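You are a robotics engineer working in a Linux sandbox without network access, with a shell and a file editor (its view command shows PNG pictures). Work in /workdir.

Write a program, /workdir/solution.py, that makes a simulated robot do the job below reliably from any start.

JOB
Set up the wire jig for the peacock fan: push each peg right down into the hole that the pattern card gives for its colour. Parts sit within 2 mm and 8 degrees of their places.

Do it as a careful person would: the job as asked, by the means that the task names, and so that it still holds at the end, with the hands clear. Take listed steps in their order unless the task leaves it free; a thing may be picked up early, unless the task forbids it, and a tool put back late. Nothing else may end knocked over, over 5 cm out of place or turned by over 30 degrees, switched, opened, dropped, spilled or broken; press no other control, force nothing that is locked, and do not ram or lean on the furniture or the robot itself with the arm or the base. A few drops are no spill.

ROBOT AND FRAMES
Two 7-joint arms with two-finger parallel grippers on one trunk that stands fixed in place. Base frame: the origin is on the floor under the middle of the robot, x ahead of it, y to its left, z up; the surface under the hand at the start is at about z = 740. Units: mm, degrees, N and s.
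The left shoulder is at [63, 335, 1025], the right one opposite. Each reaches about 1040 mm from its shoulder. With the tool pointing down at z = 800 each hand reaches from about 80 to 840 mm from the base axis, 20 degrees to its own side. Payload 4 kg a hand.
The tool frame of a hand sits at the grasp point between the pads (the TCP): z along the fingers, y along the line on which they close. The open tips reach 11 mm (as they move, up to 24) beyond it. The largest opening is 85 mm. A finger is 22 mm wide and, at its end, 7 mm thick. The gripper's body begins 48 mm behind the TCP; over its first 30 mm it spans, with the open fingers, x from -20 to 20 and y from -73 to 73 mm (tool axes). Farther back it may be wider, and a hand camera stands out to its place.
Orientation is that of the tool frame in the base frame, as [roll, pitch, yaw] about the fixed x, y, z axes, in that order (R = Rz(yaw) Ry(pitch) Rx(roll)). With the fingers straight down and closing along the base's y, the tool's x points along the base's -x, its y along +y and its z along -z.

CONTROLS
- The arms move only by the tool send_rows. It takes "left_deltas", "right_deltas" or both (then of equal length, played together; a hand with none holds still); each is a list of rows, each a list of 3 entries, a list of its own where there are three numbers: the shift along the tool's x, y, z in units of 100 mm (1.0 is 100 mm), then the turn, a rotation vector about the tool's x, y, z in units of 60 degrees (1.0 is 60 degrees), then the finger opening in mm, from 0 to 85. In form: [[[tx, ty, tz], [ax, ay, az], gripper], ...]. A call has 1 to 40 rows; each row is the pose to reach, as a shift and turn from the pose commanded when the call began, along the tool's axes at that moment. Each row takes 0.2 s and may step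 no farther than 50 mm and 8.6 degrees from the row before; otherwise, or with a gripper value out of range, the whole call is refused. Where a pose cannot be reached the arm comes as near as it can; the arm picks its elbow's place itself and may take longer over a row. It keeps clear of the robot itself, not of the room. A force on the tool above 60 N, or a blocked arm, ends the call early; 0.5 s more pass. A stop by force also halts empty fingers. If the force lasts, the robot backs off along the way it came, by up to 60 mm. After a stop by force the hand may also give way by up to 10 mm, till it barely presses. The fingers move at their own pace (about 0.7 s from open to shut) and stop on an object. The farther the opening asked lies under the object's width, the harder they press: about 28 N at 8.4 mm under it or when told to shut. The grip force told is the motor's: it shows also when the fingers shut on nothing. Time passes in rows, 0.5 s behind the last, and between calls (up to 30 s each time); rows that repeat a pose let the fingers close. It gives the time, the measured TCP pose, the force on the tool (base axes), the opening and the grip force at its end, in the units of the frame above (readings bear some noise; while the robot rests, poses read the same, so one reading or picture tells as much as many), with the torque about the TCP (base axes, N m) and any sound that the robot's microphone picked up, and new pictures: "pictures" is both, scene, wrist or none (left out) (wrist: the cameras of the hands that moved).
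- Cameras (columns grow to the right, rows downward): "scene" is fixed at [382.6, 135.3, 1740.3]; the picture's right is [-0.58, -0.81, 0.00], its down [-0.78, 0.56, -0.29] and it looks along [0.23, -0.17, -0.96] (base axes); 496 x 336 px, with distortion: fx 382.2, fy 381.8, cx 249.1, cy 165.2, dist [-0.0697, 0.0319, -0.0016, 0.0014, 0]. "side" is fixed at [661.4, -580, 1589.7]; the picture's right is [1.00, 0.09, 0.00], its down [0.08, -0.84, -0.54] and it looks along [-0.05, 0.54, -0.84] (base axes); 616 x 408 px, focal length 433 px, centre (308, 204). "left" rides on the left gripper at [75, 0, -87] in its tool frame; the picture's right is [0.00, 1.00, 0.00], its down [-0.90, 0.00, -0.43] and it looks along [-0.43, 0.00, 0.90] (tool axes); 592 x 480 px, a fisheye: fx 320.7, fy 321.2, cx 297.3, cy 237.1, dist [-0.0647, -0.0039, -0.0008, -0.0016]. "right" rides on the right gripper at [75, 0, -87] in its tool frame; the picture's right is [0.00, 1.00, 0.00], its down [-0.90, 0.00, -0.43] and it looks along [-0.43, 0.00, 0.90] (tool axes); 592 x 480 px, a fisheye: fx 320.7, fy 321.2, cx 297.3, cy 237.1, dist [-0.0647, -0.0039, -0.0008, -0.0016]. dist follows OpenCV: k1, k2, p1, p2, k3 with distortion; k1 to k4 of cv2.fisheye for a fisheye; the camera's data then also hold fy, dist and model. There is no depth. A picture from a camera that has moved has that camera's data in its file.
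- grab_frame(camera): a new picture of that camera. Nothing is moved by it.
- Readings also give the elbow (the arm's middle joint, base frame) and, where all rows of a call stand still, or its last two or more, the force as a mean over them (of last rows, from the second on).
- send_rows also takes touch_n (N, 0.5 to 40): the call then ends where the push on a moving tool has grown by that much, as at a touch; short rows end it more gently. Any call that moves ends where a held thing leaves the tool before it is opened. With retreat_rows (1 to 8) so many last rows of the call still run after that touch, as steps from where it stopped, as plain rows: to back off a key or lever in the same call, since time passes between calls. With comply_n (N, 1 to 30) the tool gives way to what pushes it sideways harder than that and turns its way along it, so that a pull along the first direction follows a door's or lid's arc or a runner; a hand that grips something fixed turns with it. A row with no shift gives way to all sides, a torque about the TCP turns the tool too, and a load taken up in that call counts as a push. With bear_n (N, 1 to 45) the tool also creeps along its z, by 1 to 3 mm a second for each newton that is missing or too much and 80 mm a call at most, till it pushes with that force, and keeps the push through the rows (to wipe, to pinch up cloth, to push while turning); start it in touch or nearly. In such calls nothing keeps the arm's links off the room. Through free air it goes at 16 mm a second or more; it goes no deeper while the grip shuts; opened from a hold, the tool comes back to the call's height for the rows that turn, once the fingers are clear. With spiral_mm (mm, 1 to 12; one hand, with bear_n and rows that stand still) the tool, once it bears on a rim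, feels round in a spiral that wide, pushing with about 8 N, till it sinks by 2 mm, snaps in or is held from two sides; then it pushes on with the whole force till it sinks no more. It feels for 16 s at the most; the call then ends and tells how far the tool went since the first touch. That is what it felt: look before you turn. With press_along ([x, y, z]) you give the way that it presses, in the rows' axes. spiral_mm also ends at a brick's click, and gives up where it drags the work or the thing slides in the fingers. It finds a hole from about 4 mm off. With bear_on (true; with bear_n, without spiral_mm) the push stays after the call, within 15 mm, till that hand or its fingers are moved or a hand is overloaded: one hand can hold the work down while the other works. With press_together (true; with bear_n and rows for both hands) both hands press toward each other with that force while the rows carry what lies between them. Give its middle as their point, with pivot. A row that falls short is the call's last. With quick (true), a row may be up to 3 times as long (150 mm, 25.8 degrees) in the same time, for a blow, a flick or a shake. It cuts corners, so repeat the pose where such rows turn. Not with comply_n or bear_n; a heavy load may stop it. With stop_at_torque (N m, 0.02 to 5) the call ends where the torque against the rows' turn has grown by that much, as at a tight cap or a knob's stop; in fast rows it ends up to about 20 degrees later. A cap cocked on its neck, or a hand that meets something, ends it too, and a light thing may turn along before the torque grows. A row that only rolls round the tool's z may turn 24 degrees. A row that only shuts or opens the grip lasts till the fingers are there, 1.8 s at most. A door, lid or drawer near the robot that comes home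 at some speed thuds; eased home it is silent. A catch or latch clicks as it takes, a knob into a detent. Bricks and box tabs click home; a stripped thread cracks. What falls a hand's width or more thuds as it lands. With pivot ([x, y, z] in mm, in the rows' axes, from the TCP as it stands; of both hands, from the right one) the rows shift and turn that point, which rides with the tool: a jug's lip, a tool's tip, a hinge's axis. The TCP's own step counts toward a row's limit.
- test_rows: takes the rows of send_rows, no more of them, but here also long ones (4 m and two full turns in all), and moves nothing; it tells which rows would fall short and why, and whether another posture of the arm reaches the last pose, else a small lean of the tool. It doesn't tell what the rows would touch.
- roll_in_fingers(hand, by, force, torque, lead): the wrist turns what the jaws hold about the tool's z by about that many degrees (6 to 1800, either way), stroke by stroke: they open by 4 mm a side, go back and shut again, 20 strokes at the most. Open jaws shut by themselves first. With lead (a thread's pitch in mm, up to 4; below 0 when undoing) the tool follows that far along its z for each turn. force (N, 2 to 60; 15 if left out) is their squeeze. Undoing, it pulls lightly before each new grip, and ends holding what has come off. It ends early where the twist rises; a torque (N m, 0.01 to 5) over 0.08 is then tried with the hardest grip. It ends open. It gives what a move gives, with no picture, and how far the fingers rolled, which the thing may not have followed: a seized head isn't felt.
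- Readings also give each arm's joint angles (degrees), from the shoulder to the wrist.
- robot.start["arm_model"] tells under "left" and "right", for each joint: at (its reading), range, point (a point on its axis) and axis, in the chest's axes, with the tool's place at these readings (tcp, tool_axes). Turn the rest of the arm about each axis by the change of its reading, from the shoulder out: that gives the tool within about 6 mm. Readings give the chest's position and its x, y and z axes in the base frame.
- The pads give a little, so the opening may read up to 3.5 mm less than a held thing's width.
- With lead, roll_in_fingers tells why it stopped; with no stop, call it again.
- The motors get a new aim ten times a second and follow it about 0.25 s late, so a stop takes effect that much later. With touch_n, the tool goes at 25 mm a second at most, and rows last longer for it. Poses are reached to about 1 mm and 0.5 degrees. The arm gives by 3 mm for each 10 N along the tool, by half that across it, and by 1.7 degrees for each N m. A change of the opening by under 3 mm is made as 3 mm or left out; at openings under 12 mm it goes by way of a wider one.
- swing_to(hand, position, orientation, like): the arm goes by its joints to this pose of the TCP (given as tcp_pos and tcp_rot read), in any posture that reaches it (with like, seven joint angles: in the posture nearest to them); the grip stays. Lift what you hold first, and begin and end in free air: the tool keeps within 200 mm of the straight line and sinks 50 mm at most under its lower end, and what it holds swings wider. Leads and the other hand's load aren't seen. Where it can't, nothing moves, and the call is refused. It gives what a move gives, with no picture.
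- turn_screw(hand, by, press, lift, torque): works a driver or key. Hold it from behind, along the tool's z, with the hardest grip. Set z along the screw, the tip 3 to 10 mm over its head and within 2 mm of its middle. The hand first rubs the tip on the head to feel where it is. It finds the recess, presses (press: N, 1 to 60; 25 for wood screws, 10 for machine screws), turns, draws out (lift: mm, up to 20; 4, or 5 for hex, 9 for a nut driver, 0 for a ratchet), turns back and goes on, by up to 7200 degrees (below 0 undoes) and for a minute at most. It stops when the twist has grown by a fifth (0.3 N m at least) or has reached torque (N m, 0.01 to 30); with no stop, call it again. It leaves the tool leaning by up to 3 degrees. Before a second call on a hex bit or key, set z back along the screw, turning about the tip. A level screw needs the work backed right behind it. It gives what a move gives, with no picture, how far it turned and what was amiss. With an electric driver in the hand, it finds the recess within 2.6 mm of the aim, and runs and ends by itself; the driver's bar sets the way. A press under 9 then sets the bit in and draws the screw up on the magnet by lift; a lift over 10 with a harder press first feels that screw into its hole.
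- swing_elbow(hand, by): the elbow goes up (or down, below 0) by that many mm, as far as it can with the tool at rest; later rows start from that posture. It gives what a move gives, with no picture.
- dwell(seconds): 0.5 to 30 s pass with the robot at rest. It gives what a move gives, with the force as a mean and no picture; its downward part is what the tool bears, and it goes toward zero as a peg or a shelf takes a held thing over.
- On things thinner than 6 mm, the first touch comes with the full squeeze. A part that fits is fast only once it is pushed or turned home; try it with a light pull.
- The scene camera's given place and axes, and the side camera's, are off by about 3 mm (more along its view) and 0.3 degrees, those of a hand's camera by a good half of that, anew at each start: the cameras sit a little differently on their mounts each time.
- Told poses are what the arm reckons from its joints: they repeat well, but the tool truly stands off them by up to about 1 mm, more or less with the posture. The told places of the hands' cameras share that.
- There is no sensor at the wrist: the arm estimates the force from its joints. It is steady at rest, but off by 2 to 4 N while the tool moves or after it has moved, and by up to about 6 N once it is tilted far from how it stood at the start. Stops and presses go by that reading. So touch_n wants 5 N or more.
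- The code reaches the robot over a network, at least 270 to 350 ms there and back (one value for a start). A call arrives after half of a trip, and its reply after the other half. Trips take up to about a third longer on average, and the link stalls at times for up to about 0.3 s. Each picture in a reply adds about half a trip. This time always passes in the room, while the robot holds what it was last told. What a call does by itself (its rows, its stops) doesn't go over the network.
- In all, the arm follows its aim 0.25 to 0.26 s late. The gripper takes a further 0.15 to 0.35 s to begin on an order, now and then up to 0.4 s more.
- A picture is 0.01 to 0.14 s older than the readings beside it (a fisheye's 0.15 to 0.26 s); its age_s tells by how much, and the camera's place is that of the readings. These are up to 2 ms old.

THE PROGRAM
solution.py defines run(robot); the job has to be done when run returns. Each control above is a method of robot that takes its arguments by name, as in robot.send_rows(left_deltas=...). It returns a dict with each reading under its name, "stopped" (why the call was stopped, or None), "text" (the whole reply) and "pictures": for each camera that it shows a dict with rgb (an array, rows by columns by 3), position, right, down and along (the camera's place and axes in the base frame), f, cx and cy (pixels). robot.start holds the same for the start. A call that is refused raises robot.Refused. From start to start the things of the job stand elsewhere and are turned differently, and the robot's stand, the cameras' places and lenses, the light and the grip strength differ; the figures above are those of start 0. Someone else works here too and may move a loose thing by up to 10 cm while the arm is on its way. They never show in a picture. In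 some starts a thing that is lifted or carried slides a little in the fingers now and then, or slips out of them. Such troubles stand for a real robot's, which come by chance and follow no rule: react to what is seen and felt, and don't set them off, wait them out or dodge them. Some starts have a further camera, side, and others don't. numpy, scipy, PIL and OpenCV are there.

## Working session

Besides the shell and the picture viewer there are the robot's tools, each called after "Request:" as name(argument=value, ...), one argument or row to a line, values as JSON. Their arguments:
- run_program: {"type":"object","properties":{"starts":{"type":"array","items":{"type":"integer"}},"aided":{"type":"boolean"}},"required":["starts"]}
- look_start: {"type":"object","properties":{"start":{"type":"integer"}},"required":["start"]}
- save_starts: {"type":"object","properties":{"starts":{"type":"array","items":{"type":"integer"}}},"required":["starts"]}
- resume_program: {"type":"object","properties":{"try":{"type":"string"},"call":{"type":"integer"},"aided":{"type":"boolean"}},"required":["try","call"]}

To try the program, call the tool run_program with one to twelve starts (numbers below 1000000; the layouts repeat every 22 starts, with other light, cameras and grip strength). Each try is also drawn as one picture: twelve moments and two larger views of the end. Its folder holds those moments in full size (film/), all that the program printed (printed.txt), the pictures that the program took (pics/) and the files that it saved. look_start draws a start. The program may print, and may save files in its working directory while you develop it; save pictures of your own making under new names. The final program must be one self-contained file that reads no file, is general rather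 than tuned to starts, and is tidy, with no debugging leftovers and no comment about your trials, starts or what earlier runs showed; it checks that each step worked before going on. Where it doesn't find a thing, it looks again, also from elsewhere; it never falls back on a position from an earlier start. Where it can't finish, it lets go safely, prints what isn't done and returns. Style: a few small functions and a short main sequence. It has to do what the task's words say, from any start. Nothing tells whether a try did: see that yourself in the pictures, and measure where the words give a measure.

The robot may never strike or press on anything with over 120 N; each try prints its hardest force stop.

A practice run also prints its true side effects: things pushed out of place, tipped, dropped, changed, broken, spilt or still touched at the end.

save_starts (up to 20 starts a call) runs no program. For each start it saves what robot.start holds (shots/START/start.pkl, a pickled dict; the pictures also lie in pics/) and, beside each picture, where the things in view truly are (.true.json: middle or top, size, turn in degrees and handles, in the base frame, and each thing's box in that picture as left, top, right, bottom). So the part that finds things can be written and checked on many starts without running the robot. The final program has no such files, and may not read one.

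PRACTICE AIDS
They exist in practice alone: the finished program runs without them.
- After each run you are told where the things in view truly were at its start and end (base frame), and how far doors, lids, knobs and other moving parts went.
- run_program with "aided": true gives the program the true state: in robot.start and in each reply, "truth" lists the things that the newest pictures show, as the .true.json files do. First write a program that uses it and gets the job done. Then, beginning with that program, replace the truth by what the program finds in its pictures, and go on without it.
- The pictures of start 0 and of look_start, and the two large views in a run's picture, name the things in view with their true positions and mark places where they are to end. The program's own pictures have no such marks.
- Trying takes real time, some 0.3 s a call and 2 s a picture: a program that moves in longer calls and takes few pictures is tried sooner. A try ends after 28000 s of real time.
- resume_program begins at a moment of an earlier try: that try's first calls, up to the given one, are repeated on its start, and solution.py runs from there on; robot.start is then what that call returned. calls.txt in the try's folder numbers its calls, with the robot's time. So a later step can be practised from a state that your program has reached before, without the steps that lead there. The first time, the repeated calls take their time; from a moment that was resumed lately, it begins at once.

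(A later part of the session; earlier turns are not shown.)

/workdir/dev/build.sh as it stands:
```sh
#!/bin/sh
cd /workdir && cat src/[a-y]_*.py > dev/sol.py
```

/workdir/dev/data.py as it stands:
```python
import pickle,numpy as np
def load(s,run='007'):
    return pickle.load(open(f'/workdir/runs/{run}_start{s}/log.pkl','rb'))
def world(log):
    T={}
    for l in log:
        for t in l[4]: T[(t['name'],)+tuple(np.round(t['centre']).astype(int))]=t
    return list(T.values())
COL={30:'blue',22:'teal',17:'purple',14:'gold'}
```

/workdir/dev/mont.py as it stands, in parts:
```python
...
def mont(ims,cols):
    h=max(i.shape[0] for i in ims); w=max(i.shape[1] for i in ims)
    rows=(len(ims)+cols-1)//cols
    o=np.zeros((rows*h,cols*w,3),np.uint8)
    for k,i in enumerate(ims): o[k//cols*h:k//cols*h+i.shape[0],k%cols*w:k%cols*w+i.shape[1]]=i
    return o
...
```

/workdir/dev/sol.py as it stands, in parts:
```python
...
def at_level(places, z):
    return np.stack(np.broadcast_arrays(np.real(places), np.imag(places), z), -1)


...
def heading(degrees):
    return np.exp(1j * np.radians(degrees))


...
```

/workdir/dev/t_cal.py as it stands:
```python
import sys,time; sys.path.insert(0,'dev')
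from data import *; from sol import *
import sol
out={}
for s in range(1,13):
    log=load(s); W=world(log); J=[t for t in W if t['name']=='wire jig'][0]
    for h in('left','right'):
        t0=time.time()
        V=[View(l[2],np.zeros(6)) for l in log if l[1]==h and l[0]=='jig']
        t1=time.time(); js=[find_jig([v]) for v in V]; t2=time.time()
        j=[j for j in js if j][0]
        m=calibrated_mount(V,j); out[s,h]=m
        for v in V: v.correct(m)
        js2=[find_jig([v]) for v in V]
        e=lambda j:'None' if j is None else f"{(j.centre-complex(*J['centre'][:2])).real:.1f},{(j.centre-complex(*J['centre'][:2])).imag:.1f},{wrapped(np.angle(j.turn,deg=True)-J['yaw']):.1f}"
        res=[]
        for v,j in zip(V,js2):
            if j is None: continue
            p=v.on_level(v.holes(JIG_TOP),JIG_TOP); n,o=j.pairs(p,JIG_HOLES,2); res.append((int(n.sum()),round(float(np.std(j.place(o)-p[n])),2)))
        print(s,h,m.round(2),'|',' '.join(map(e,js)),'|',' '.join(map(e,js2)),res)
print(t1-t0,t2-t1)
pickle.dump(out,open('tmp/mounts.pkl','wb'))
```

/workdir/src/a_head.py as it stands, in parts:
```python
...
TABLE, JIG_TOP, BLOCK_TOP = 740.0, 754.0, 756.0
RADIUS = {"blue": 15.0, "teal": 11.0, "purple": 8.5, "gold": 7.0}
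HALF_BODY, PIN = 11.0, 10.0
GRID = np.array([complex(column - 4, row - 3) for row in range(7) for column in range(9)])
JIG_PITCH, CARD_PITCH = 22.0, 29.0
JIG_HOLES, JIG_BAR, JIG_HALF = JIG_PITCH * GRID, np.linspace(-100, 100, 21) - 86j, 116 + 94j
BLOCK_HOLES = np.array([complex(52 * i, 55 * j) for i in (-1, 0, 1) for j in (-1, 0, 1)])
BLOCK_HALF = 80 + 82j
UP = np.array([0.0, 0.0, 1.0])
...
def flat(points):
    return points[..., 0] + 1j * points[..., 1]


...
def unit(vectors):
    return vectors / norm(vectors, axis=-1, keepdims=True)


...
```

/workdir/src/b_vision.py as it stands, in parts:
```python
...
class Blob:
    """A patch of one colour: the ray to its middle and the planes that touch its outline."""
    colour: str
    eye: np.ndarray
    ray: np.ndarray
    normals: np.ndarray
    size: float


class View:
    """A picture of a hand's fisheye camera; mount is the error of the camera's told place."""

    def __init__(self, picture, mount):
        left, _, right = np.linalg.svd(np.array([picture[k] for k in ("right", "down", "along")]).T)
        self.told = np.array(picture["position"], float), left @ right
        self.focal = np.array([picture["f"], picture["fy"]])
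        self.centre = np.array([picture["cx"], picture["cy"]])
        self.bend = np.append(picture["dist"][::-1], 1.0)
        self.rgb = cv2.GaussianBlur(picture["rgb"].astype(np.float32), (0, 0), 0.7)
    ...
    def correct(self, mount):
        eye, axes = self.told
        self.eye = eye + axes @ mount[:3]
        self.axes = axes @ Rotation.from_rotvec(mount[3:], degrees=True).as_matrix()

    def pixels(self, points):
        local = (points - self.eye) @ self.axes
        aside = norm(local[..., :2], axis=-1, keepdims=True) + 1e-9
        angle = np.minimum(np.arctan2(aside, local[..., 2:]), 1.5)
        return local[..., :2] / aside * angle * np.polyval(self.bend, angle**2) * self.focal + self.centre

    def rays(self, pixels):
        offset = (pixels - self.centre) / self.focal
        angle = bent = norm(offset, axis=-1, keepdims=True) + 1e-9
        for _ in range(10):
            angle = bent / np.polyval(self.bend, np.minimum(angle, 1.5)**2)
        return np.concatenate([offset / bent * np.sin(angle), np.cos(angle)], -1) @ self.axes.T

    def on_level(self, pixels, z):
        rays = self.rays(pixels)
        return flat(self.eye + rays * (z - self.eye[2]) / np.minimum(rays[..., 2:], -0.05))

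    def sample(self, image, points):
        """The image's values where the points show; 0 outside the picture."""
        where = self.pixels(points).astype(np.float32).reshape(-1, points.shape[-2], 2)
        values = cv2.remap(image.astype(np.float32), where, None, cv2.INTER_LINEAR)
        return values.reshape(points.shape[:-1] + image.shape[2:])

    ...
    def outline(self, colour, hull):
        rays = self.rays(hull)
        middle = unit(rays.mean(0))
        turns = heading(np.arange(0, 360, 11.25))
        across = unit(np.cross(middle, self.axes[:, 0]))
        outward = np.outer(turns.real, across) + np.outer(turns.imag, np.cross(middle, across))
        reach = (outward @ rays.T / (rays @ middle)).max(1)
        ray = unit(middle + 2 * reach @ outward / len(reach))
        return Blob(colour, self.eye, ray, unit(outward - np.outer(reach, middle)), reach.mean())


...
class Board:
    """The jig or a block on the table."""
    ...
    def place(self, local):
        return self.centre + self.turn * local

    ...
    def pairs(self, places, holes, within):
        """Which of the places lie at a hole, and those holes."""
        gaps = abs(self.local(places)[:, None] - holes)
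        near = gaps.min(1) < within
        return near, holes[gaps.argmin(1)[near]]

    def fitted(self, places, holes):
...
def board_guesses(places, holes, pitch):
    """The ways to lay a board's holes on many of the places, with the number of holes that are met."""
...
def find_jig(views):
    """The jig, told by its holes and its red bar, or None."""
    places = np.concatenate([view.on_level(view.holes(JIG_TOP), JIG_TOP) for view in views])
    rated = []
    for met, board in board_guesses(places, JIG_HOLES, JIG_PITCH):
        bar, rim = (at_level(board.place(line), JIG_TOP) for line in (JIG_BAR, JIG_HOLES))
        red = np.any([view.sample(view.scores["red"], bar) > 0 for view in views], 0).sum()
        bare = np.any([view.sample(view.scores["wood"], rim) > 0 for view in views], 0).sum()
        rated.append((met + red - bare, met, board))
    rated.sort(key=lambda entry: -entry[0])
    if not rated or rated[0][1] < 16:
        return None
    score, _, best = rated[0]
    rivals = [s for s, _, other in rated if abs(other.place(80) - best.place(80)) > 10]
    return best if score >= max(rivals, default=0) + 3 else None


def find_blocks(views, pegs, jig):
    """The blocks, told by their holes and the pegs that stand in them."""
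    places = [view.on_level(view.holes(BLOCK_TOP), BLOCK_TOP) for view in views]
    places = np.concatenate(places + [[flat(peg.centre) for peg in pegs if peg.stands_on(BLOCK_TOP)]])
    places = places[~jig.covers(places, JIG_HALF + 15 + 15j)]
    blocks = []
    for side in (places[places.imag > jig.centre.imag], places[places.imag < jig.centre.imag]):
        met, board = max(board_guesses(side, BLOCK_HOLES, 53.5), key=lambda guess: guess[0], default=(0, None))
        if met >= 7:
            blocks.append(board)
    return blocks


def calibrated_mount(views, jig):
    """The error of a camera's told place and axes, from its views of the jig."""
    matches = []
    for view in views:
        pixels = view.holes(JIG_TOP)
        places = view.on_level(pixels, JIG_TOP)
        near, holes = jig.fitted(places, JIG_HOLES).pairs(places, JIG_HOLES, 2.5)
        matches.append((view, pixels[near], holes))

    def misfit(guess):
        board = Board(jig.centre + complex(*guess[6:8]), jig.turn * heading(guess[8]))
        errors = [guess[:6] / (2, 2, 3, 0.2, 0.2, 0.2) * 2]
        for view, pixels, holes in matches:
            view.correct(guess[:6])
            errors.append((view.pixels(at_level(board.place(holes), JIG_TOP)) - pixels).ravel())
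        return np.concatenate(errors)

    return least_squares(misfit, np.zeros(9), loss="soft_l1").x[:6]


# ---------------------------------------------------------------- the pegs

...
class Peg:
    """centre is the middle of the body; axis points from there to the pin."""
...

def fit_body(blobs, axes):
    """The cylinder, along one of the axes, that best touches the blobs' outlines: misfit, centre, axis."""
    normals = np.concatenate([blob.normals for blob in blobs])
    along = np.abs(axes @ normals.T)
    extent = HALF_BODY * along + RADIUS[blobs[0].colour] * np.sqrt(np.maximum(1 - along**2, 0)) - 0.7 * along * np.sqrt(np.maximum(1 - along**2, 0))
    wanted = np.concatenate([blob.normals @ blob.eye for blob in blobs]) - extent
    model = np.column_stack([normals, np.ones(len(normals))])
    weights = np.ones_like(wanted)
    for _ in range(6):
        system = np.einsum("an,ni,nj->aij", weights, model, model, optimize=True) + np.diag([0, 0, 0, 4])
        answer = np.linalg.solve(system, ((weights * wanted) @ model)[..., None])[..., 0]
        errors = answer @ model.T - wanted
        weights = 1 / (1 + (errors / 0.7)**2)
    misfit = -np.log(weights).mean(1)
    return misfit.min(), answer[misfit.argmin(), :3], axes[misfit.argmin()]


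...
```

View /workdir/tmp/a.png

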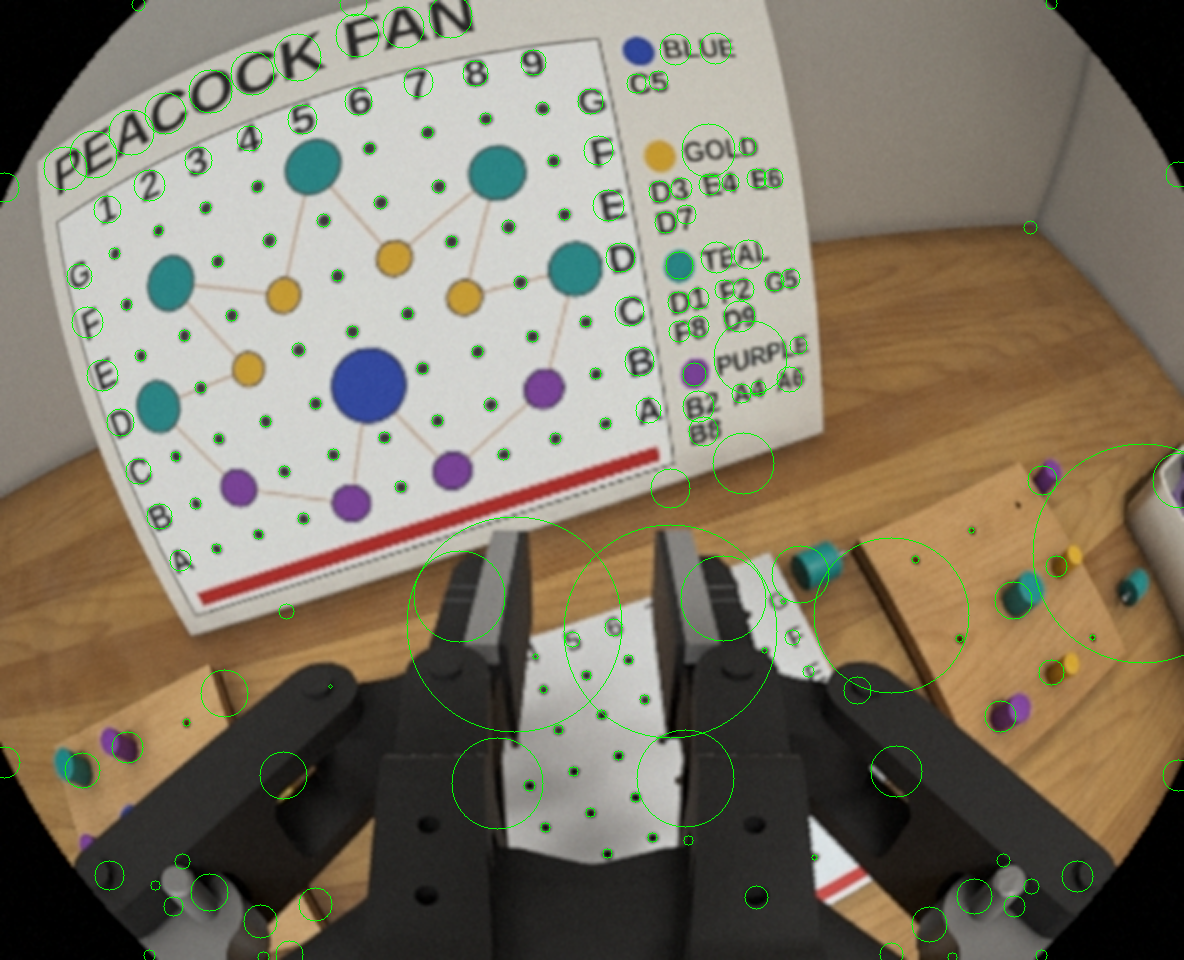

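```bash
cd /workdir && cat > dev/t_card0.py <<'E'
import sys,time; sys.path.insert(0,'dev')
from data import *; from sol import *
np.set_printoptions(suppress=True,linewidth=200)
log=load(0,'005'); l=log[15]; v=View(l[2],np.zeros(6))
# calibrate on jig views
V=[View(k[2],np.zeros(6)) for k in log[8:15] if k[1]=='left']
print(len(V))
def pts(x,loc):
    c=x[:3]; yaw,sl,p=x[3:]; r=at_level(heading(yaw),0); u=np.cos(np.radians(sl))*at_level(heading(yaw+90),0)+np.sin(np.radians(sl))*UP
    return c+p*(np.outer(loc.real,r)+np.outer(loc.imag,u))
def loc(x,px):
    c=x[:3]; yaw,sl,p=x[3:]; r=at_level(heading(yaw),0); u=np.cos(np.radians(sl))*at_level(heading(yaw+90),0)+np.sin(np.radians(sl))*UP
    n=np.cross(r,u); d=v.rays(px); P=v.eye+d*(((c-v.eye)@n)/(d@n))[:,None]
    return (P-c)@r+1j*((P-c)@u),P
L=np.array([-4-3j,4-3j,-4+3j,4+3j]); px=(np.array([[217,548],[605,423],[115,253],[543,108]])-.5)/2
corn=(np.array([[191,635],[823,432]])-.5)/2
def mis(x): return np.r_[(v.pixels(pts(x,L))-px).ravel(),(loc(x,corn)[1][:,2]-740).mean()*10]
x=least_squares(mis,[900,50,860,-90,65,29]).x
q=v.pixels(pts(x,GRID)); d=norm(q[:,None]-v.dots[0],axis=2); ok=d.min(1)<2; L=GRID[ok]; px=v.dots[0][d.argmin(1)[ok]]
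r=least_squares(mis,x); x=r.x; print(ok.sum(),x.round(2),np.std(r.fun))
print(loc(x,corn))
print('bar',loc(x,(np.array([[200,600],[658,453]])-.5)/2))
print('topleft',loc(x,(np.array([[37,162]])-.5)/2))
E
python3 dev/t_card0.py
```

```text
7
49 [916.28  48.85 859.39 -89.04  59.96  29.43] 0.06787044224698578
(array([-166.64929227-137.68086728j,  265.69834222-138.12972595j]), array([[ 844.59176662,  214.32175837,  740.19429142],
       [ 851.59542241, -217.96920421,  739.80570858]]))
bar (array([-146.10963961-116.38470242j,  145.61508163-115.6644474j ]), array([[855.59326505, 193.96319114, 758.63066151],
       [860.83099351, -97.7147291 , 759.25419577]]))
topleft (array([-166.16242351+170.99617583j]), array([[ 999.08365453,  216.41808824, 1007.42006854]]))
```

```bash
cd /workdir && python3 - <<'E'
s=open('src/a_head.py').read()
s=s.replace('''JIG_PITCH, CARD_PITCH = 22.0, 29.0
JIG_HOLES, JIG_BAR, JIG_HALF = JIG_PITCH * GRID, np.linspace(-100, 100, 21) - 86j, 116 + 94j
''','''JIG_HOLES, JIG_BAR, JIG_HALF = 22 * GRID, np.linspace(-100, 100, 21) - 86j, 116 + 94j
CARD_DOTS, CARD_BAR_LENGTH, CARD_BAR_Z, CARD_SLOPE = 28.6 * GRID + 112j, 284.0, 767.0, np.radians(60)
CARD_MIDDLE, CARD_HALF = 48 + 85j, 210 + 97j
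''')
open('src/a_head.py','w').write(s)
s=open('src/b_vision.py').read()
a=s.index('def calibrated_mount'); b=s.index('# ---------------------------------------------------------------- the pegs')
s=s[:a]+'''def mount_error(views, jig):
    """The error of a camera's told place and axes, from views of the jig with the hand rolled."""
    matches = []
    for view in views:
        pixels = view.holes(JIG_TOP)
        places = view.on_level(pixels, JIG_TOP)
        near, holes = jig.fitted(places, JIG_HOLES).pairs(places, JIG_HOLES, 2.5)
        matches.append((view, pixels[near], holes))

    def misfit(guess):
        mount, wobbles = guess[:6], guess[9:].reshape(-1, 6)
        board = Board(jig.centre + complex(*guess[6:8]), jig.turn * heading(guess[8]))
        errors = [mount / (2, 2, 3, 0.3, 0.3, 0.3), (wobbles / (0.3, 0.3, 0.3, 0.05, 0.05, 0.05)).ravel()]
        for (view, pixels, holes), wobble in zip(matches, wobbles):
            view.correct(mount + wobble)
            errors.append((view.pixels(at_level(board.place(holes), JIG_TOP)) - pixels).ravel() / 0.3)
        return np.concatenate(errors)

    return least_squares(misfit, np.zeros(9 + 6 * len(views)), loss="soft_l1").x[:6]


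def read_pattern(view):
    """The card's place (at the middle of its red bar) and {hole: colour}, if every hole on it can be read."""
    count, labels = cv2.connectedComponents((view.scores["red"] > 0).astype(np.uint8))
    for label in range(1, count):
        places = view.on_level(np.argwhere(labels == label)[:, ::-1], CARD_BAR_Z)
        turn = np.exp(0.5j * np.angle(np.sum((places - places.mean())**2)))
        turn *= np.copysign(1, ((places.mean() - flat(view.eye)) / turn).imag)
        along = ((places - places.mean()) / turn).real
        if abs(np.ptp(along) - CARD_BAR_LENGTH) > 15:
            continue
        card = Board(places.mean() + turn * (along.min() + along.max()) / 2, turn)
        points = at_level(card.place(CARD_DOTS.real + 1j * CARD_DOTS.imag * np.cos(CARD_SLOPE)),
                          CARD_BAR_Z + CARD_DOTS.imag * np.sin(CARD_SLOPE))
        shown = {colour: view.sample(view.scores[colour], points) > 0 for colour in RADIUS}
        dotted = cKDTree(view.dots[0]).query(view.pixels(points))[0] < 4
        if (dotted | np.any(list(shown.values()), 0)).all():
            return card, {int(hole): colour for colour in RADIUS for hole in np.flatnonzero(shown[colour])}
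    return None


'''+s[b:]
a=s.index('def fit_body')
s=s[:a]+'''def fit_body(blobs, axes, z=None):
    """The cylinder along one of the axes that best touches the blobs' outlines: misfit, centre and axis."""
    normals = np.concatenate([blob.normals for blob in blobs])
    along = np.abs(axes @ normals.T)
    across = np.sqrt(np.maximum(1 - along**2, 0))
    wanted = np.concatenate([blob.normals @ blob.eye for blob in blobs]) - (
        HALF_BODY * along + RADIUS[blobs[0].colour] * across - CHAMFER * along * across)
    model = np.column_stack([normals, np.ones(len(normals))])  # the last unknown is the outline's blur
    prior = np.array([1e-9, 1e-9, 1e-9 if z is None else 1e3, 4])
    weights = np.ones_like(wanted)
    for _ in range(6):
        system = np.einsum("an,ni,nj->aij", weights, model, model, optimize=True) + np.diag(prior)
        answer = np.linalg.solve(system, ((weights * wanted) @ model + prior * (0, 0, z or 0, 0))[..., None])[..., 0]
        weights = 1 / (1 + ((answer @ model.T - wanted) / 0.8)**2)
    misfit = -np.log(weights).mean(1)
    return misfit.min(), answer[misfit.argmin(), :3], axes[misfit.argmin()]


def pin_contrast(blobs, centre, axis):
    """How plainly a pin stands out at that end of the body."""
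    contrast = []
    for blob in blobs:
        line = centre + np.outer(HALF_BODY + np.arange(2, 9), axis)
        aside = 4.5 * unit(np.cross(axis, blob.ray) + 1e-6)
        pin, *flanks = np.log(blob.view.sample(blob.view.rgb, np.array([line, line + aside, line - aside])) + 6)
        contrast.append(np.min([np.ptp(pin - f, axis=1) + 0.3 * abs(pin - f).mean(1) for f in flanks], 0).mean())
    return min(np.mean(contrast), 0.4)


def fit_peg(blobs):
    """The peg that the blobs show, upright, on its head, lying or leaning, and its misfit."""
    level = at_level(heading(np.arange(180)), 0)
    leaning = unit(np.concatenate([level[::6] * way + rise * UP for way in (1, -1) for rise in (0.35, 0.7, 1.3, 2.5)]))
    standing, lying = fit_body(blobs, UP[None]), fit_body(blobs, level)
    crosswise = fit_body(blobs, level[abs(level @ lying[2]) < 0.5])
    options = [(standing[0] - 0.2, standing[0], standing[1], -UP)]
    for (misfit, centre, axis), doubt in ((standing, 0), (lying, 0), (crosswise, 0), (fit_body(blobs, leaning), 0.2)):
        for way in (axis, -axis):
            options.append((misfit + doubt - pin_contrast(blobs, centre, way), misfit, centre, way))
    _, misfit, centre, axis = min(options, key=lambda option: option[0])
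    return misfit, Peg(blobs[0].colour, centre, axis)


def crossing(blobs):
    """The point nearest to the blobs' rays."""
    across = [np.eye(3) - np.outer(blob.ray, blob.ray) for blob in blobs]
    return np.linalg.solve(sum(across), sum(a @ blob.eye for a, blob in zip(across, blobs)))


def find_pegs(views):
    """The pegs that two or more of the views agree on."""
    blobs = [blob for view in views for blob in view.blobs()]
    groups = set()
    for first, second in combinations(blobs, 2):
        if first.colour == second.colour and first.ray @ second.ray < 0.99:
            point = crossing([first, second])
            if TABLE < point[2] < TABLE + 45 and first.shows(point) and second.shows(point):
                groups.add(tuple(i for i, b in enumerate(blobs) if b.colour == first.colour and b.shows(point)))
    pegs, used = [], set()
    for group in sorted(groups, key=lambda group: (-len(group), group)):
        if not used & set(group):
            misfit, peg = fit_peg([blobs[i] for i in group])
            if misfit < 1.0 and all(norm(peg.centre - other.centre) > 12 for other in pegs):
                peg.misfit=misfit; peg.n=len(group)
                pegs.append(peg)
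                used |= set(group)
    return pegs


def find_again(view, peg):
    """The peg's exact place by one more view, or None where it is no longer there."""
    blobs = [blob for blob in view.blobs([peg.colour]) if blob.shows(peg.centre, 6)]
    if len(blobs) != 1:
        return None
    misfit, centre, _ = fit_body(blobs, peg.axis[None], peg.centre[2])
    return Peg(peg.colour, centre, peg.axis) if misfit < 1.0 else None


'''
s=s.replace('''    colour: str
    eye: np.ndarray
    ray: np.ndarray
    normals: np.ndarray
    size: float
''','''    colour: str
    view: "View"
    ray: np.ndarray
    normals: np.ndarray
    size: float

    @property
    def eye(self):
        return self.view.eye

    def shows(self, point, within=4.5):
        """Whether this may be a peg at the point, by its direction and its size."""
        way, radius = point - self.eye, RADIUS[self.colour]
        size = self.size * (way @ self.ray)
        return norm(np.cross(way, self.ray)) < within and 0.75 * radius < size < np.hypot(radius, HALF_BODY) + 1.5
''').replace("Blob(colour, self.eye, ray","Blob(colour, self, ray")
open('src/b_vision.py','w').write(s)
s=open('src/a_head.py').read().replace("HALF_BODY, PIN = 11.0, 10.0","HALF_BODY, PIN, CHAMFER = 11.0, 10.0, 0.7"); open('src/a_head.py','w').write(s)
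E
dev/build.sh; python3 dev/t_cal.py | cut -c1-60 | head -24; python3 dev/t_peg.py; python3 - <<'E'
import sys; sys.path.insert(0,'/workdir/dev')
from data import *; from sol import *
print(read_pattern(View(load(0,'005')[15][2],np.zeros(6))))
E
```

```text
(Board(centre=np.complex128(853.3346954012592+47.08516082252303j), turn=np.complex128(0.01744933964053549-0.9998477486828228j)), {22: 'blue', 27: 'teal', 35: 'teal', 46: 'teal', 52: 'teal', 58: 'teal', 3: 'purple', 5: 'purple', 10: 'purple', 16: 'purple', 29: 'gold', 33: 'gold', 39: 'gold', 41: 'gold'})Traceback (most recent call last):
  File "/workdir/dev/t_cal.py", line 10, in <module>
    t1=time.time(); js=[find_jig([v]) for v in V]; t2=time.time()
                        ~~~~~~~~^^^^^
  File "/workdir/dev/sol.py", line 255, in find_jig
    for met, board in board_guesses(places, JIG_HOLES, JIG_PITCH):
                                                       ^^^^^^^^^
NameError: name 'JIG_PITCH' is not defined
Traceback (most recent call last):
  File "/workdir/dev/t_peg.py", line 17, in <module>
    jig=find_jig(V); B=find_blocks(V,P,jig) if jig else []
  File "/workdir/dev/sol.py", line 255, in find_jig
    for met, board in board_guesses(places, JIG_HOLES, JIG_PITCH):
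                                                       ^^^^^^^^^
NameError: name 'JIG_PITCH' is not defined
```

```bash
cd /workdir && sed -i 's/^JIG_HOLES, JIG_BAR, JIG_HALF = 22 \* GRID/JIG_PITCH, BLOCK_PITCH = 22.0, 53.5\nJIG_HOLES, JIG_BAR, JIG_HALF = JIG_PITCH * GRID/' src/a_head.py && sed -i 's/BLOCK_HOLES, 53.5)/BLOCK_HOLES, BLOCK_PITCH)/' src/b_vision.py && sed -i 's/calibrated_mount/mount_error/' dev/t_cal.py && dev/build.sh; python3 dev/t_cal.py | awk -F'|' '{print $1 "|" $3}' | cut -c1-130; python3 dev/t_peg.py
```

```text
1 left [-1.51 -1.83  1.38 -0.07  0.05 -0.04] | -0.7,0.2,-0.1 -0.5,-0.3,-0.1 0.2,-0.4,-0.2 -0.2,-0.4,-0.2 [(63, 0.13), (63, 0.06), 
1 right [ 0.09  0.76 -0.66 -0.06  0.02  0.04] | 1.9,0.1,-0.3 1.4,0.1,-0.2 1.6,0.2,-0.2 1.5,0.0,-0.2 [(63, 0.17), (62, 0.11), (62, 
2 left [ 2.75 -1.02  2.29  0.04  0.04 -0.  ] | -0.4,0.1,0.5 0.5,-0.2,0.6 0.2,0.1,0.5 0.4,0.2,0.4 [(63, 0.11), (61, 0.27), (63, 0.0
2 right [-1.16  1.16 -0.28 -0.08  0.01 -0.19] | -1.6,-0.1,0.3 -1.4,-0.2,0.4 -1.3,-0.5,0.3 -1.2,-0.0,0.3 [(63, 0.08), (62, 0.11), (
3 left [ 0.32  0.63  1.05  0.08  0.19 -0.04] | -0.6,0.1,0.1 -0.2,-0.2,0.1 0.1,-0.8,0.0 -0.2,-0.3,0.0 [(63, 0.09), (62, 0.06), (62,
3 right [ 0.58  1.24  0.41 -0.03  0.21 -0.21] | -0.2,1.4,-0.1 -0.2,1.6,-0.0 -0.3,1.2,-0.0 -0.1,1.4,-0.1 [(63, 0.17), (61, 0.11), (
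4 left [ 1.38  0.04  3.05 -0.1   0.04 -0.13] | 0.5,0.3,0.1 0.2,0.1,0.1 0.7,-0.1,0.1 0.3,-0.1,0.0 [(63, 0.11), (62, 0.08), (63, 0.1
4 right [ 0.49  0.74 -1.83  0.04  0.06 -0.02] | -0.8,-0.7,0.0 -1.1,-0.8,0.1 -0.9,-0.9,0.0 -1.3,-0.8,0.1 [(63, 0.12), (62, 0.07), (
5 left [ 1.86  0.2   0.65 -0.04 -0.03  0.04] | -0.1,-0.8,0.0 -0.4,-1.3,-0.1 -0.6,-2.8,-0.1 -0.6,-1.4,-0.1 [(63, 0.16), (62, 0.07),
5 right [ 0.55  0.65  1.62 -0.09 -0.07  0.01] | -0.9,1.3,-0.0 -0.9,1.3,-0.0 -1.0,1.1,-0.0 -1.0,1.4,-0.0 [(63, 0.09), (62, 0.07), (
6 left [-1.51 -0.65 -1.57 -0.14 -0.29 -0.01] | -0.5,-0.0,0.1 -0.1,0.1,0.2 0.2,0.1,0.2 -0.1,0.0,0.0 [(63, 0.13), (62, 0.11), (62, 0
6 right [ 1.68 -1.26 -3.1   0.04  0.28 -0.2 ] | 0.4,-2.5,-0.2 0.0,-1.6,-0.0 -2.0,-0.9,0.0 -0.2,-1.4,-0.1 [(63, 0.08), (63, 0.08), 
7 left [ 0.63  1.46  2.37 -0.1   0.03 -0.05] | 0.1,1.4,0.1 None -1.2,-1.2,-0.2 -0.6,1.0,-0.1 [(63, 0.26), (62, 0.06), (63, 0.17)]
7 right [-0.71  0.98 -0.78  0.14  0.01 -0.16] | -0.2,2.8,0.1 -0.2,2.2,0.1 -0.8,2.5,0.0 -0.1,2.7,0.1 [(63, 0.09), (62, 0.1), (62, 0
8 left [-1.25  1.04 -0.1   0.04  0.04 -0.07] | 0.3,2.4,-0.1 0.6,2.3,-0.1 1.1,2.3,-0.1 1.0,2.1,-0.1 [(63, 0.1), (62, 0.17), (62, 0.
8 right [ 0.32  0.01  2.15 -0.21 -0.05  0.15] | -1.5,0.0,-0.3 -1.9,-0.3,-0.3 -1.9,-1.4,-0.4 -2.0,-0.3,-0.3 [(63, 0.1), (63, 0.14),
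9 left [-0.05  0.73  4.51  0.13  0.01  0.03] | -1.3,-0.4,0.0 -0.8,-0.8,0.0 -0.8,-0.8,0.0 -0.8,-0.8,-0.0 [(63, 0.09), (63, 0.16), (
9 right [ 1.38  1.13 -1.94 -0.1   0.1   0.03] | 1.1,0.4,-0.1 1.1,0.5,0.0 1.0,0.4,0.0 0.9,0.7,-0.0 [(63, 0.09), (62, 0.08), (62, 0.
10 left [-0.   -0.51 -1.14 -0.01 -0.07 -0.07] | 0.2,0.6,0.1 0.1,0.2,0.1 0.6,-0.0,0.1 0.3,0.2,0.1 [(63, 0.16), (62, 0.08), (63, 0.0
10 right [ 0.83  1.07  2.31 -0.02  0.02  0.03] | -0.4,-0.5,-0.1 -0.7,-0.5,0.0 -0.8,-0.5,0.0 -1.0,-0.4,0.0 [(63, 0.1), (63, 0.07), 
11 left [ 1.46 -0.22  1.27 -0.4   0.32 -0.11] | 1.3,-0.5,0.1 1.7,-0.6,0.1 2.4,-1.4,0.1 1.4,-1.1,-0.0 [(63, 0.08), (62, 0.12), (63,
11 right [ 1.34 -2.13  1.82 -0.18 -0.    0.05] | 2.3,-0.1,-0.2 1.7,0.2,-0.1 None None [(63, 0.08), (63, 0.07)]
12 left [-0.28  0.34  1.92 -0.07  0.02 -0.08] | 0.8,0.8,0.5 0.9,0.9,0.4 1.3,0.4,0.3 0.9,0.6,0.3 [(63, 0.1), (62, 0.08), (62, 0.12)
12 right [-0.33 -0.88  0.79 -0.25  0.17 -0.2 ] | -0.5,1.7,0.3 -0.9,2.1,0.3 -1.4,2.5,0.3 -0.9,2.2,0.3 [(63, 0.2), (63, 0.11), (63, 
0.17974185943603516 0.1962745189666748|
1 left (0.9-0.2j) [0.6] []
   close BAD gold [748. 112. 747.] [-0.9 -0.7  3.9] 0 0.06
1 right (1.3+0.2j) [1.5] ['MISS 22.0 [525.0, -380.0, 751.0] 91']
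   close MISS [ 525. -381.  752.]
2 left (0.5+0.6j) [0.7] []
   close BAD gold [664.  95. 755.] [-0.4  0.8  4.2] 0 0.11
2 right (-1.5+0.3j) [1.6] []
   close MISS [ 483. -392.  756.]
3 left (0.5-0.3j) [0.3] []
3 right None [] ['MISS 17.0 [587.0, -61.0, 748.0] 90']
   close BAD gold [ 542. -179.  756.] [-0.2  1.   4.2] 0 0.1
4 left (1+0.3j) [0.7] []
4 right (-1-0.5j) [1.4] []
5 left (-0-1.5j) [1.6] ['FALSE purple [869.  -1. 786.] m0.69 n3', 'FALSE purple [865. -58. 786.] m0.62 n3']
   close BAD gold [592. 261. 757.] [-0.1 -2.   3.6] 0 0.16
   close BAD teal [617. 123. 757.] [-1.  -2.4  5.6] 0 0.33
   close BAD teal [825. 274. 751.] [-0.6 -2.7  4.6] 0 0.29
5 right (-0.9+1.6j) [1.4] []
6 left (0.9+0.5j) [] ['MISS 30.0 [632.0, 216.0, 762.0] 0']
6 right (-0.7-1.3j) [1.4] ['FALSE purple [806. -31. 786.] m0.63 n3', 'FALSE purple [809.  26. 787.] m0.56 n3']
   close MISS [ 511. -301.  755.]
7 left (-1.3+0.1j) [0.7] []
7 right (-0.3+2.7j) [2.9] ['FALSE purple [860. -20. 786.] m0.67 n3', 'FALSE purple [860.  38. 786.] m0.62 n3', 'MISS 14.0 [630.0, -265.0, 762.0] 0']
8 left (1+2.4j) [2.0] []
8 right (-1.4+0.1j) [2.2] []
   close MISS [ 552. -289.  749.]
9 left (-0.5-1j) [1.3] []
9 right (1.3+0.8j) [1.6] []
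10 left (1.2+0.4j) [0.4] []
10 right (-0.6-0.2j) [0.8] ['FALSE purple [ 805. -115.  786.] m0.80 n3', 'FALSE purple [808. -59. 787.] m0.68 n3']
11 left None [] ['BAD teal [768. 352. 751.] e[ 2.5 -0.6 -0.4] a50 m0.30 n3']
   close BAD teal [760. 350. 750.] [ 1.6 -0.6  1.8] 50 0.09
11 right (2.2+0.2j) [1.9] []
12 left (1.9+0.8j) [1.7] ['FALSE purple [871. 169. 786.] m0.50 n3', 'FALSE purple [870. 112. 786.] m0.52 n3']
12 right (-0.6+2.2j) [2.2] []
   close BAD purple [ 586. -140.  747.] [-0.9  2.1  3.6] 0 0.1
155 [0.11 0.3  1.28 0.19 0.21] [1.16 1.13 1.07 0.67 0.11] [3.19 3.21 4.16 5.   0.88]
66 [-0.22  0.01  1.41  0.29  0.14] [1.16 1.15 1.55 0.75 0.08] [2.91 2.81 5.58 4.   0.35]
```

```bash
cd /workdir && cat > dev/t_j.py <<'E'
import sys; sys.path.insert(0,'dev')
from data import *; from sol import *; from mont import mont
M=pickle.load(open('tmp/mounts.pkl','rb')); ims=[]
for s,h,tag,ks in ((7,'left','jig',[1]),(11,'right','jig',[2]),(11,'right','jig',[3]),(3,'right','over',[0,1,2]),(11,'left','over',[0,1,2])):
    L=[l for l in load(s) if l[1]==h and l[0]==tag]; V=[View(L[k][2],M[s,h]) for k in ks]
    places=np.concatenate([v.on_level(v.holes(754),754) for v in V])
    G=sorted(board_guesses(places,JIG_HOLES,22),key=lambda g:-g[0])
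    print(s,h,len(places),[(m,np.round(b.centre),round(np.angle(b.turn,deg=True),1)) for m,b in G[:6]],[(t['centre'],t['yaw']) for t in world(load(s)) if t['name']=='wire jig'])
    im=L[ks[-1]][2]['rgb'][...,::-1].copy()
    for x,y in V[-1].holes(754): cv2.circle(im,(int(x+.5),int(y+.5)),5,(0,255,0),1)
    ims.append(im)
L=[l for l in load(11) if l[1]=='left' and l[0]=='near']
ims.append(L[0][2]['rgb'][...,::-1])
print([t for t in world(load(11)) if t['name']=='jig peg' and t['tilt']>0])
cv2.imwrite('tmp/a.png',mont(ims,3))
E
python3 dev/t_j.py
```

```text
7 left 86 [(62, np.complex128(684-14j), np.float64(89.9)), (62, np.complex128(684-14j), np.float64(-90.1)), (56, np.complex128(684-36j), np.float64(89.9)), (56, np.complex128(684-36j), np.float64(-90.1)), (55, np.complex128(684+8j), np.float64(89.9)), (55, np.complex128(684+8j), np.float64(-90.1))] [([685.0, -15.0, 747.0], -90.0)]
11 right 94 [(61, np.complex128(619+23j), np.float64(26.9)), (61, np.complex128(619+23j), np.float64(-153.1)), (55, np.complex128(638+33j), np.float64(26.9)), (55, np.complex128(638+33j), np.float64(-153.1)), (54, np.complex128(629+4j), np.float64(26.9)), (54, np.complex128(599+13j), np.float64(26.9))] [([617.0, 23.0, 747.0], -153.0)]
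11 right 103 [(63, np.complex128(619+23j), np.float64(26.8)), (63, np.complex128(619+23j), np.float64(-153.2)), (56, np.complex128(638+33j), np.float64(26.8)), (56, np.complex128(599+13j), np.float64(26.8)), (56, np.complex128(638+33j), np.float64(-153.2)), (56, np.complex128(599+13j), np.float64(-153.2))] [([617.0, 23.0, 747.0], -153.0)]
3 right 127 [(56, np.complex128(635+87j), np.float64(89.9)), (56, np.complex128(635+65j), np.float64(89.9)), (56, np.complex128(635+65j), np.float64(-90.1)), (56, np.complex128(635+87j), np.float64(-90.1)), (50, np.complex128(635+43j), np.float64(89.9)), (50, np.complex128(635+43j), np.float64(-90.1))] [([635.0, 85.0, 747.0], -90.0)]
11 left 160 [(57, np.complex128(639+32j), np.float64(26.9)), (57, np.complex128(619+22j), np.float64(26.9)), (57, np.complex128(639+32j), np.float64(-153.1)), (57, np.complex128(619+22j), np.float64(-153.1)), (53, np.complex128(659+42j), np.float64(26.9)), (53, np.complex128(659+42j), np.float64(-153.1))] [([617.0, 23.0, 747.0], -153.0)]
[{'name': 'jig peg', 'centre': [761.0, 352.0, 751.0], 'size': [22.0, 22.0, 32.0], 'yaw': 145.0, 'tilt': 91, 'foot_top_z': [740.0, 762.0]}, {'name': 'jig peg', 'centre': [574.0, -344.0, 751.0], 'size': [22.0, 22.0, 32.0], 'yaw': -180.0, 'tilt': 91, 'foot_top_z': [738.0, 764.0]}, {'name': 'jig peg', 'centre': [537.0, -186.0, 748.0], 'size': [17.0, 17.0, 32.0], 'yaw': 92.0, 'tilt': 90, 'foot_top_z': [739.0, 758.0]}, {'name': 'jig peg', 'centre': [692.0, -334.0, 748.0], 'size': [17.0, 17.0, 32.0], 'yaw': 172.0, 'tilt': 90, 'foot_top_z': [737.0, 760.0]}]
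```

View /workdir/tmp/a.png

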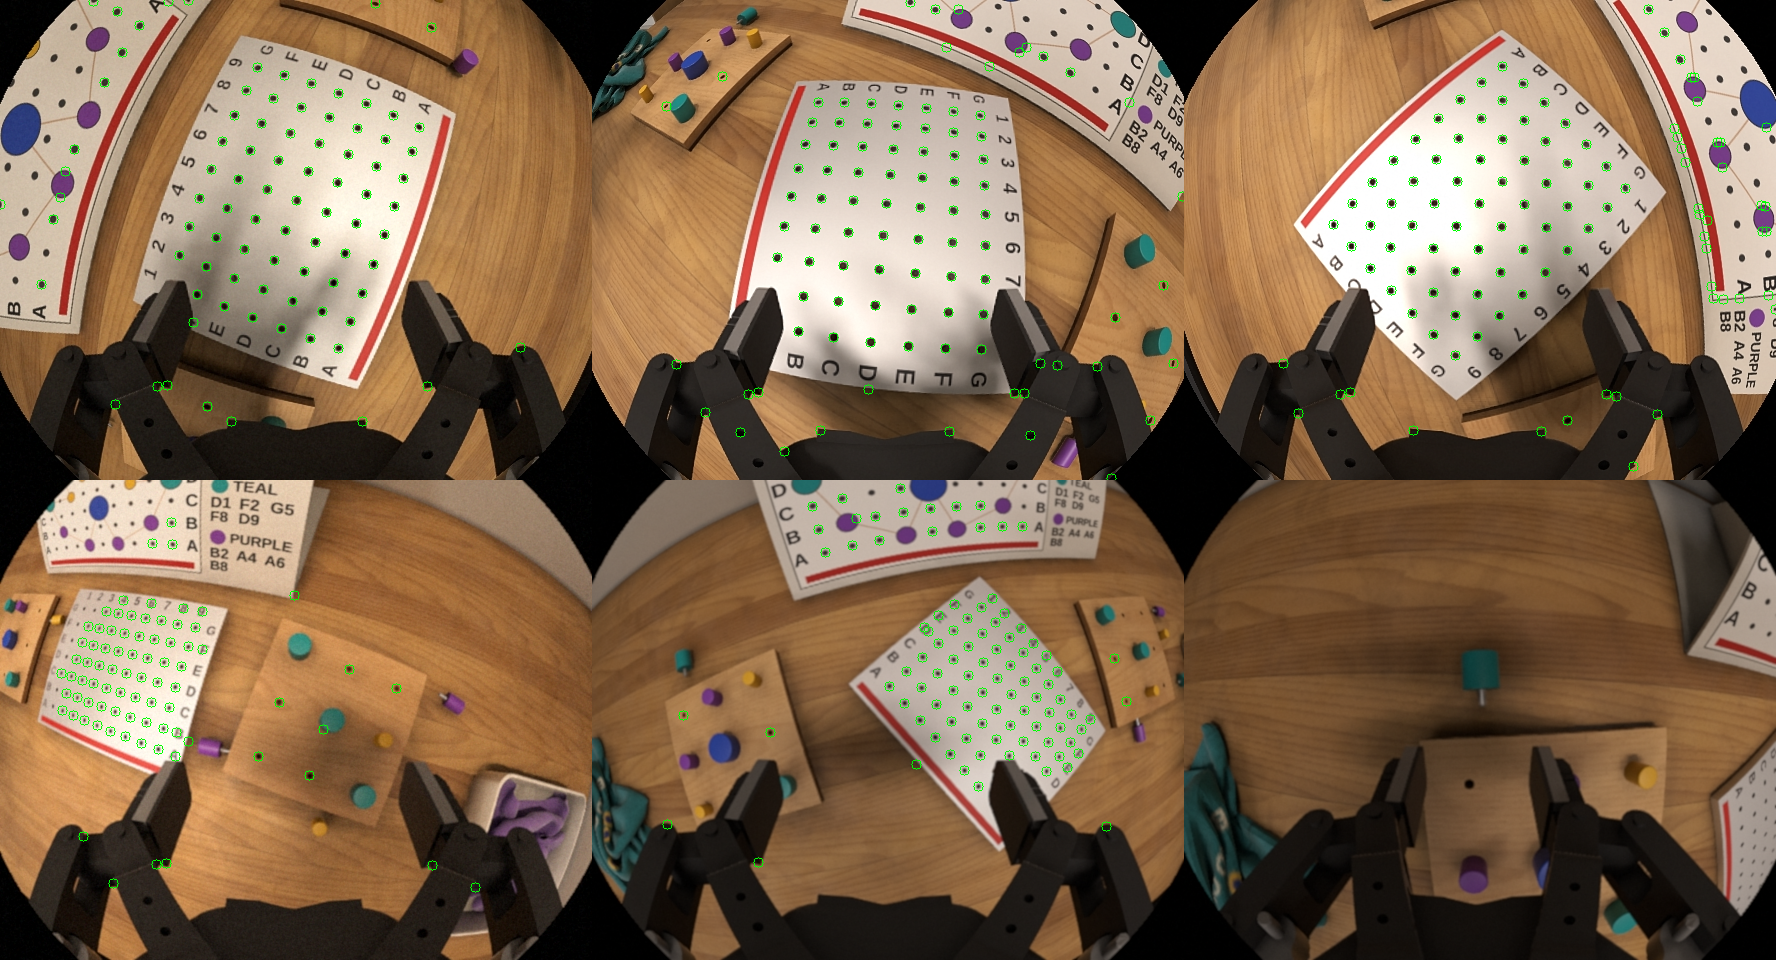

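```bash
cd /workdir && python3 - <<'E'
s=open('src/b_vision.py').read()
s=s.replace("for line in (JIG_BAR, JIG_HOLES))","for line in (JIG_BAR, JIG_RIM))")
open('src/b_vision.py','w').write(s)
s=open('src/a_head.py').read()
s=s.replace("CARD_DOTS,","JIG_RIM = np.concatenate([np.linspace(-108, 108, 10) + 88j, np.add.outer((-108, 108), np.linspace(-75j, 75j, 8)).ravel()])\nCARD_DOTS,")
open('src/a_head.py','w').write(s)
E
dev/build.sh; cat > dev/t_j2.py <<'E'
import sys; sys.path.insert(0,'dev')
from data import *; from sol import *; from mont import mont
M=pickle.load(open('tmp/mounts.pkl','rb')); ims=[]
for s,h,tag,ks in ((7,'left','jig',[1]),(11,'right','jig',[2]),(11,'right','jig',[3]),(3,'right','over',[0,1,2]),(11,'left','over',[0,1,2])):
    L=[l for l in load(s) if l[1]==h and l[0]==tag]; views=[View(L[k][2],M[s,h]) for k in ks]
    places=np.concatenate([v.on_level(v.holes(754),754) for v in views]); rated=[]
    for met, board in board_guesses(places, JIG_HOLES, JIG_PITCH):
        bar, rim = (at_level(board.place(line), JIG_TOP) for line in (JIG_BAR, JIG_RIM))
        red = np.any([view.sample(view.scores["red"], bar) > 0 for view in views], 0).sum()
        bare = np.any([view.sample(view.scores["wood"], rim) > 0 for view in views], 0).sum()
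        rated.append((int(met + red - bare), met, int(red),int(bare),complex(np.round(board.centre)),round(np.angle(board.turn,deg=True))))
    print(s,h,sorted(rated,key=lambda e:-e[0])[:4])
    v=views[0]; b=[t for t in world(load(s)) if t['name']=='wire jig'][0]; B=Board(complex(*b['centre'][:2]),heading(b['yaw']))
    print(v.sample(v.rgb,at_level(B.place(JIG_BAR[::5]),754)).round())
E
python3 dev/t_j2.py
```

```text
7 left [(83, 62, 21, 0, (684-14j), -90), (67, 55, 19, 7, (684+8j), -90), (66, 56, 19, 9, (684-36j), -90), (62, 62, 0, 0, (684-14j), 90)]
[[212.  74.  62.]
 [208.  76.  64.]
 [210.  77.  65.]
 [206.  69.  58.]
 [199.  61.  49.]]
11 right [(79, 61, 18, 0, (619+23j), -153), (65, 55, 19, 9, (638+33j), -153), (62, 54, 16, 8, (599+13j), -153), (61, 61, 0, 0, (619+23j), 27)]
[[193.  44.  35.]
 [196.  47.  38.]
 [206.  56.  49.]
 [220.  71.  63.]
 [133. 122. 114.]]
11 right [(84, 63, 21, 0, (619+23j), -153), (68, 56, 19, 7, (599+13j), -153), (66, 56, 19, 9, (638+33j), -153), (63, 63, 0, 0, (619+23j), 27)]
[[203.  53.  44.]
 [206.  60.  53.]
 [218.  75.  67.]
 [233.  85.  77.]
 [233.  80.  72.]]
3 right [(77, 56, 21, 0, (635+87j), -90), (67, 56, 19, 8, (635+65j), -90), (59, 49, 19, 9, (635+109j), -90), (58, 50, 17, 9, (635+43j), -90)]
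[[  0.   0.   0.]
 [208.  69.  56.]
 [212.  70.  58.]
 [217.  74.  62.]
 [218.  80.  67.]]
11 left [(76, 57, 21, 2, (619+22j), -153), (66, 57, 19, 10, (639+32j), -153), (61, 53, 17, 9, (659+42j), -153), (60, 50, 19, 9, (600+12j), -153)]
[[157.  76.  70.]
 [163.  80.  73.]
 [172.  87.  80.]
 [174.  90.  83.]
 [173.  91.  84.]]
```

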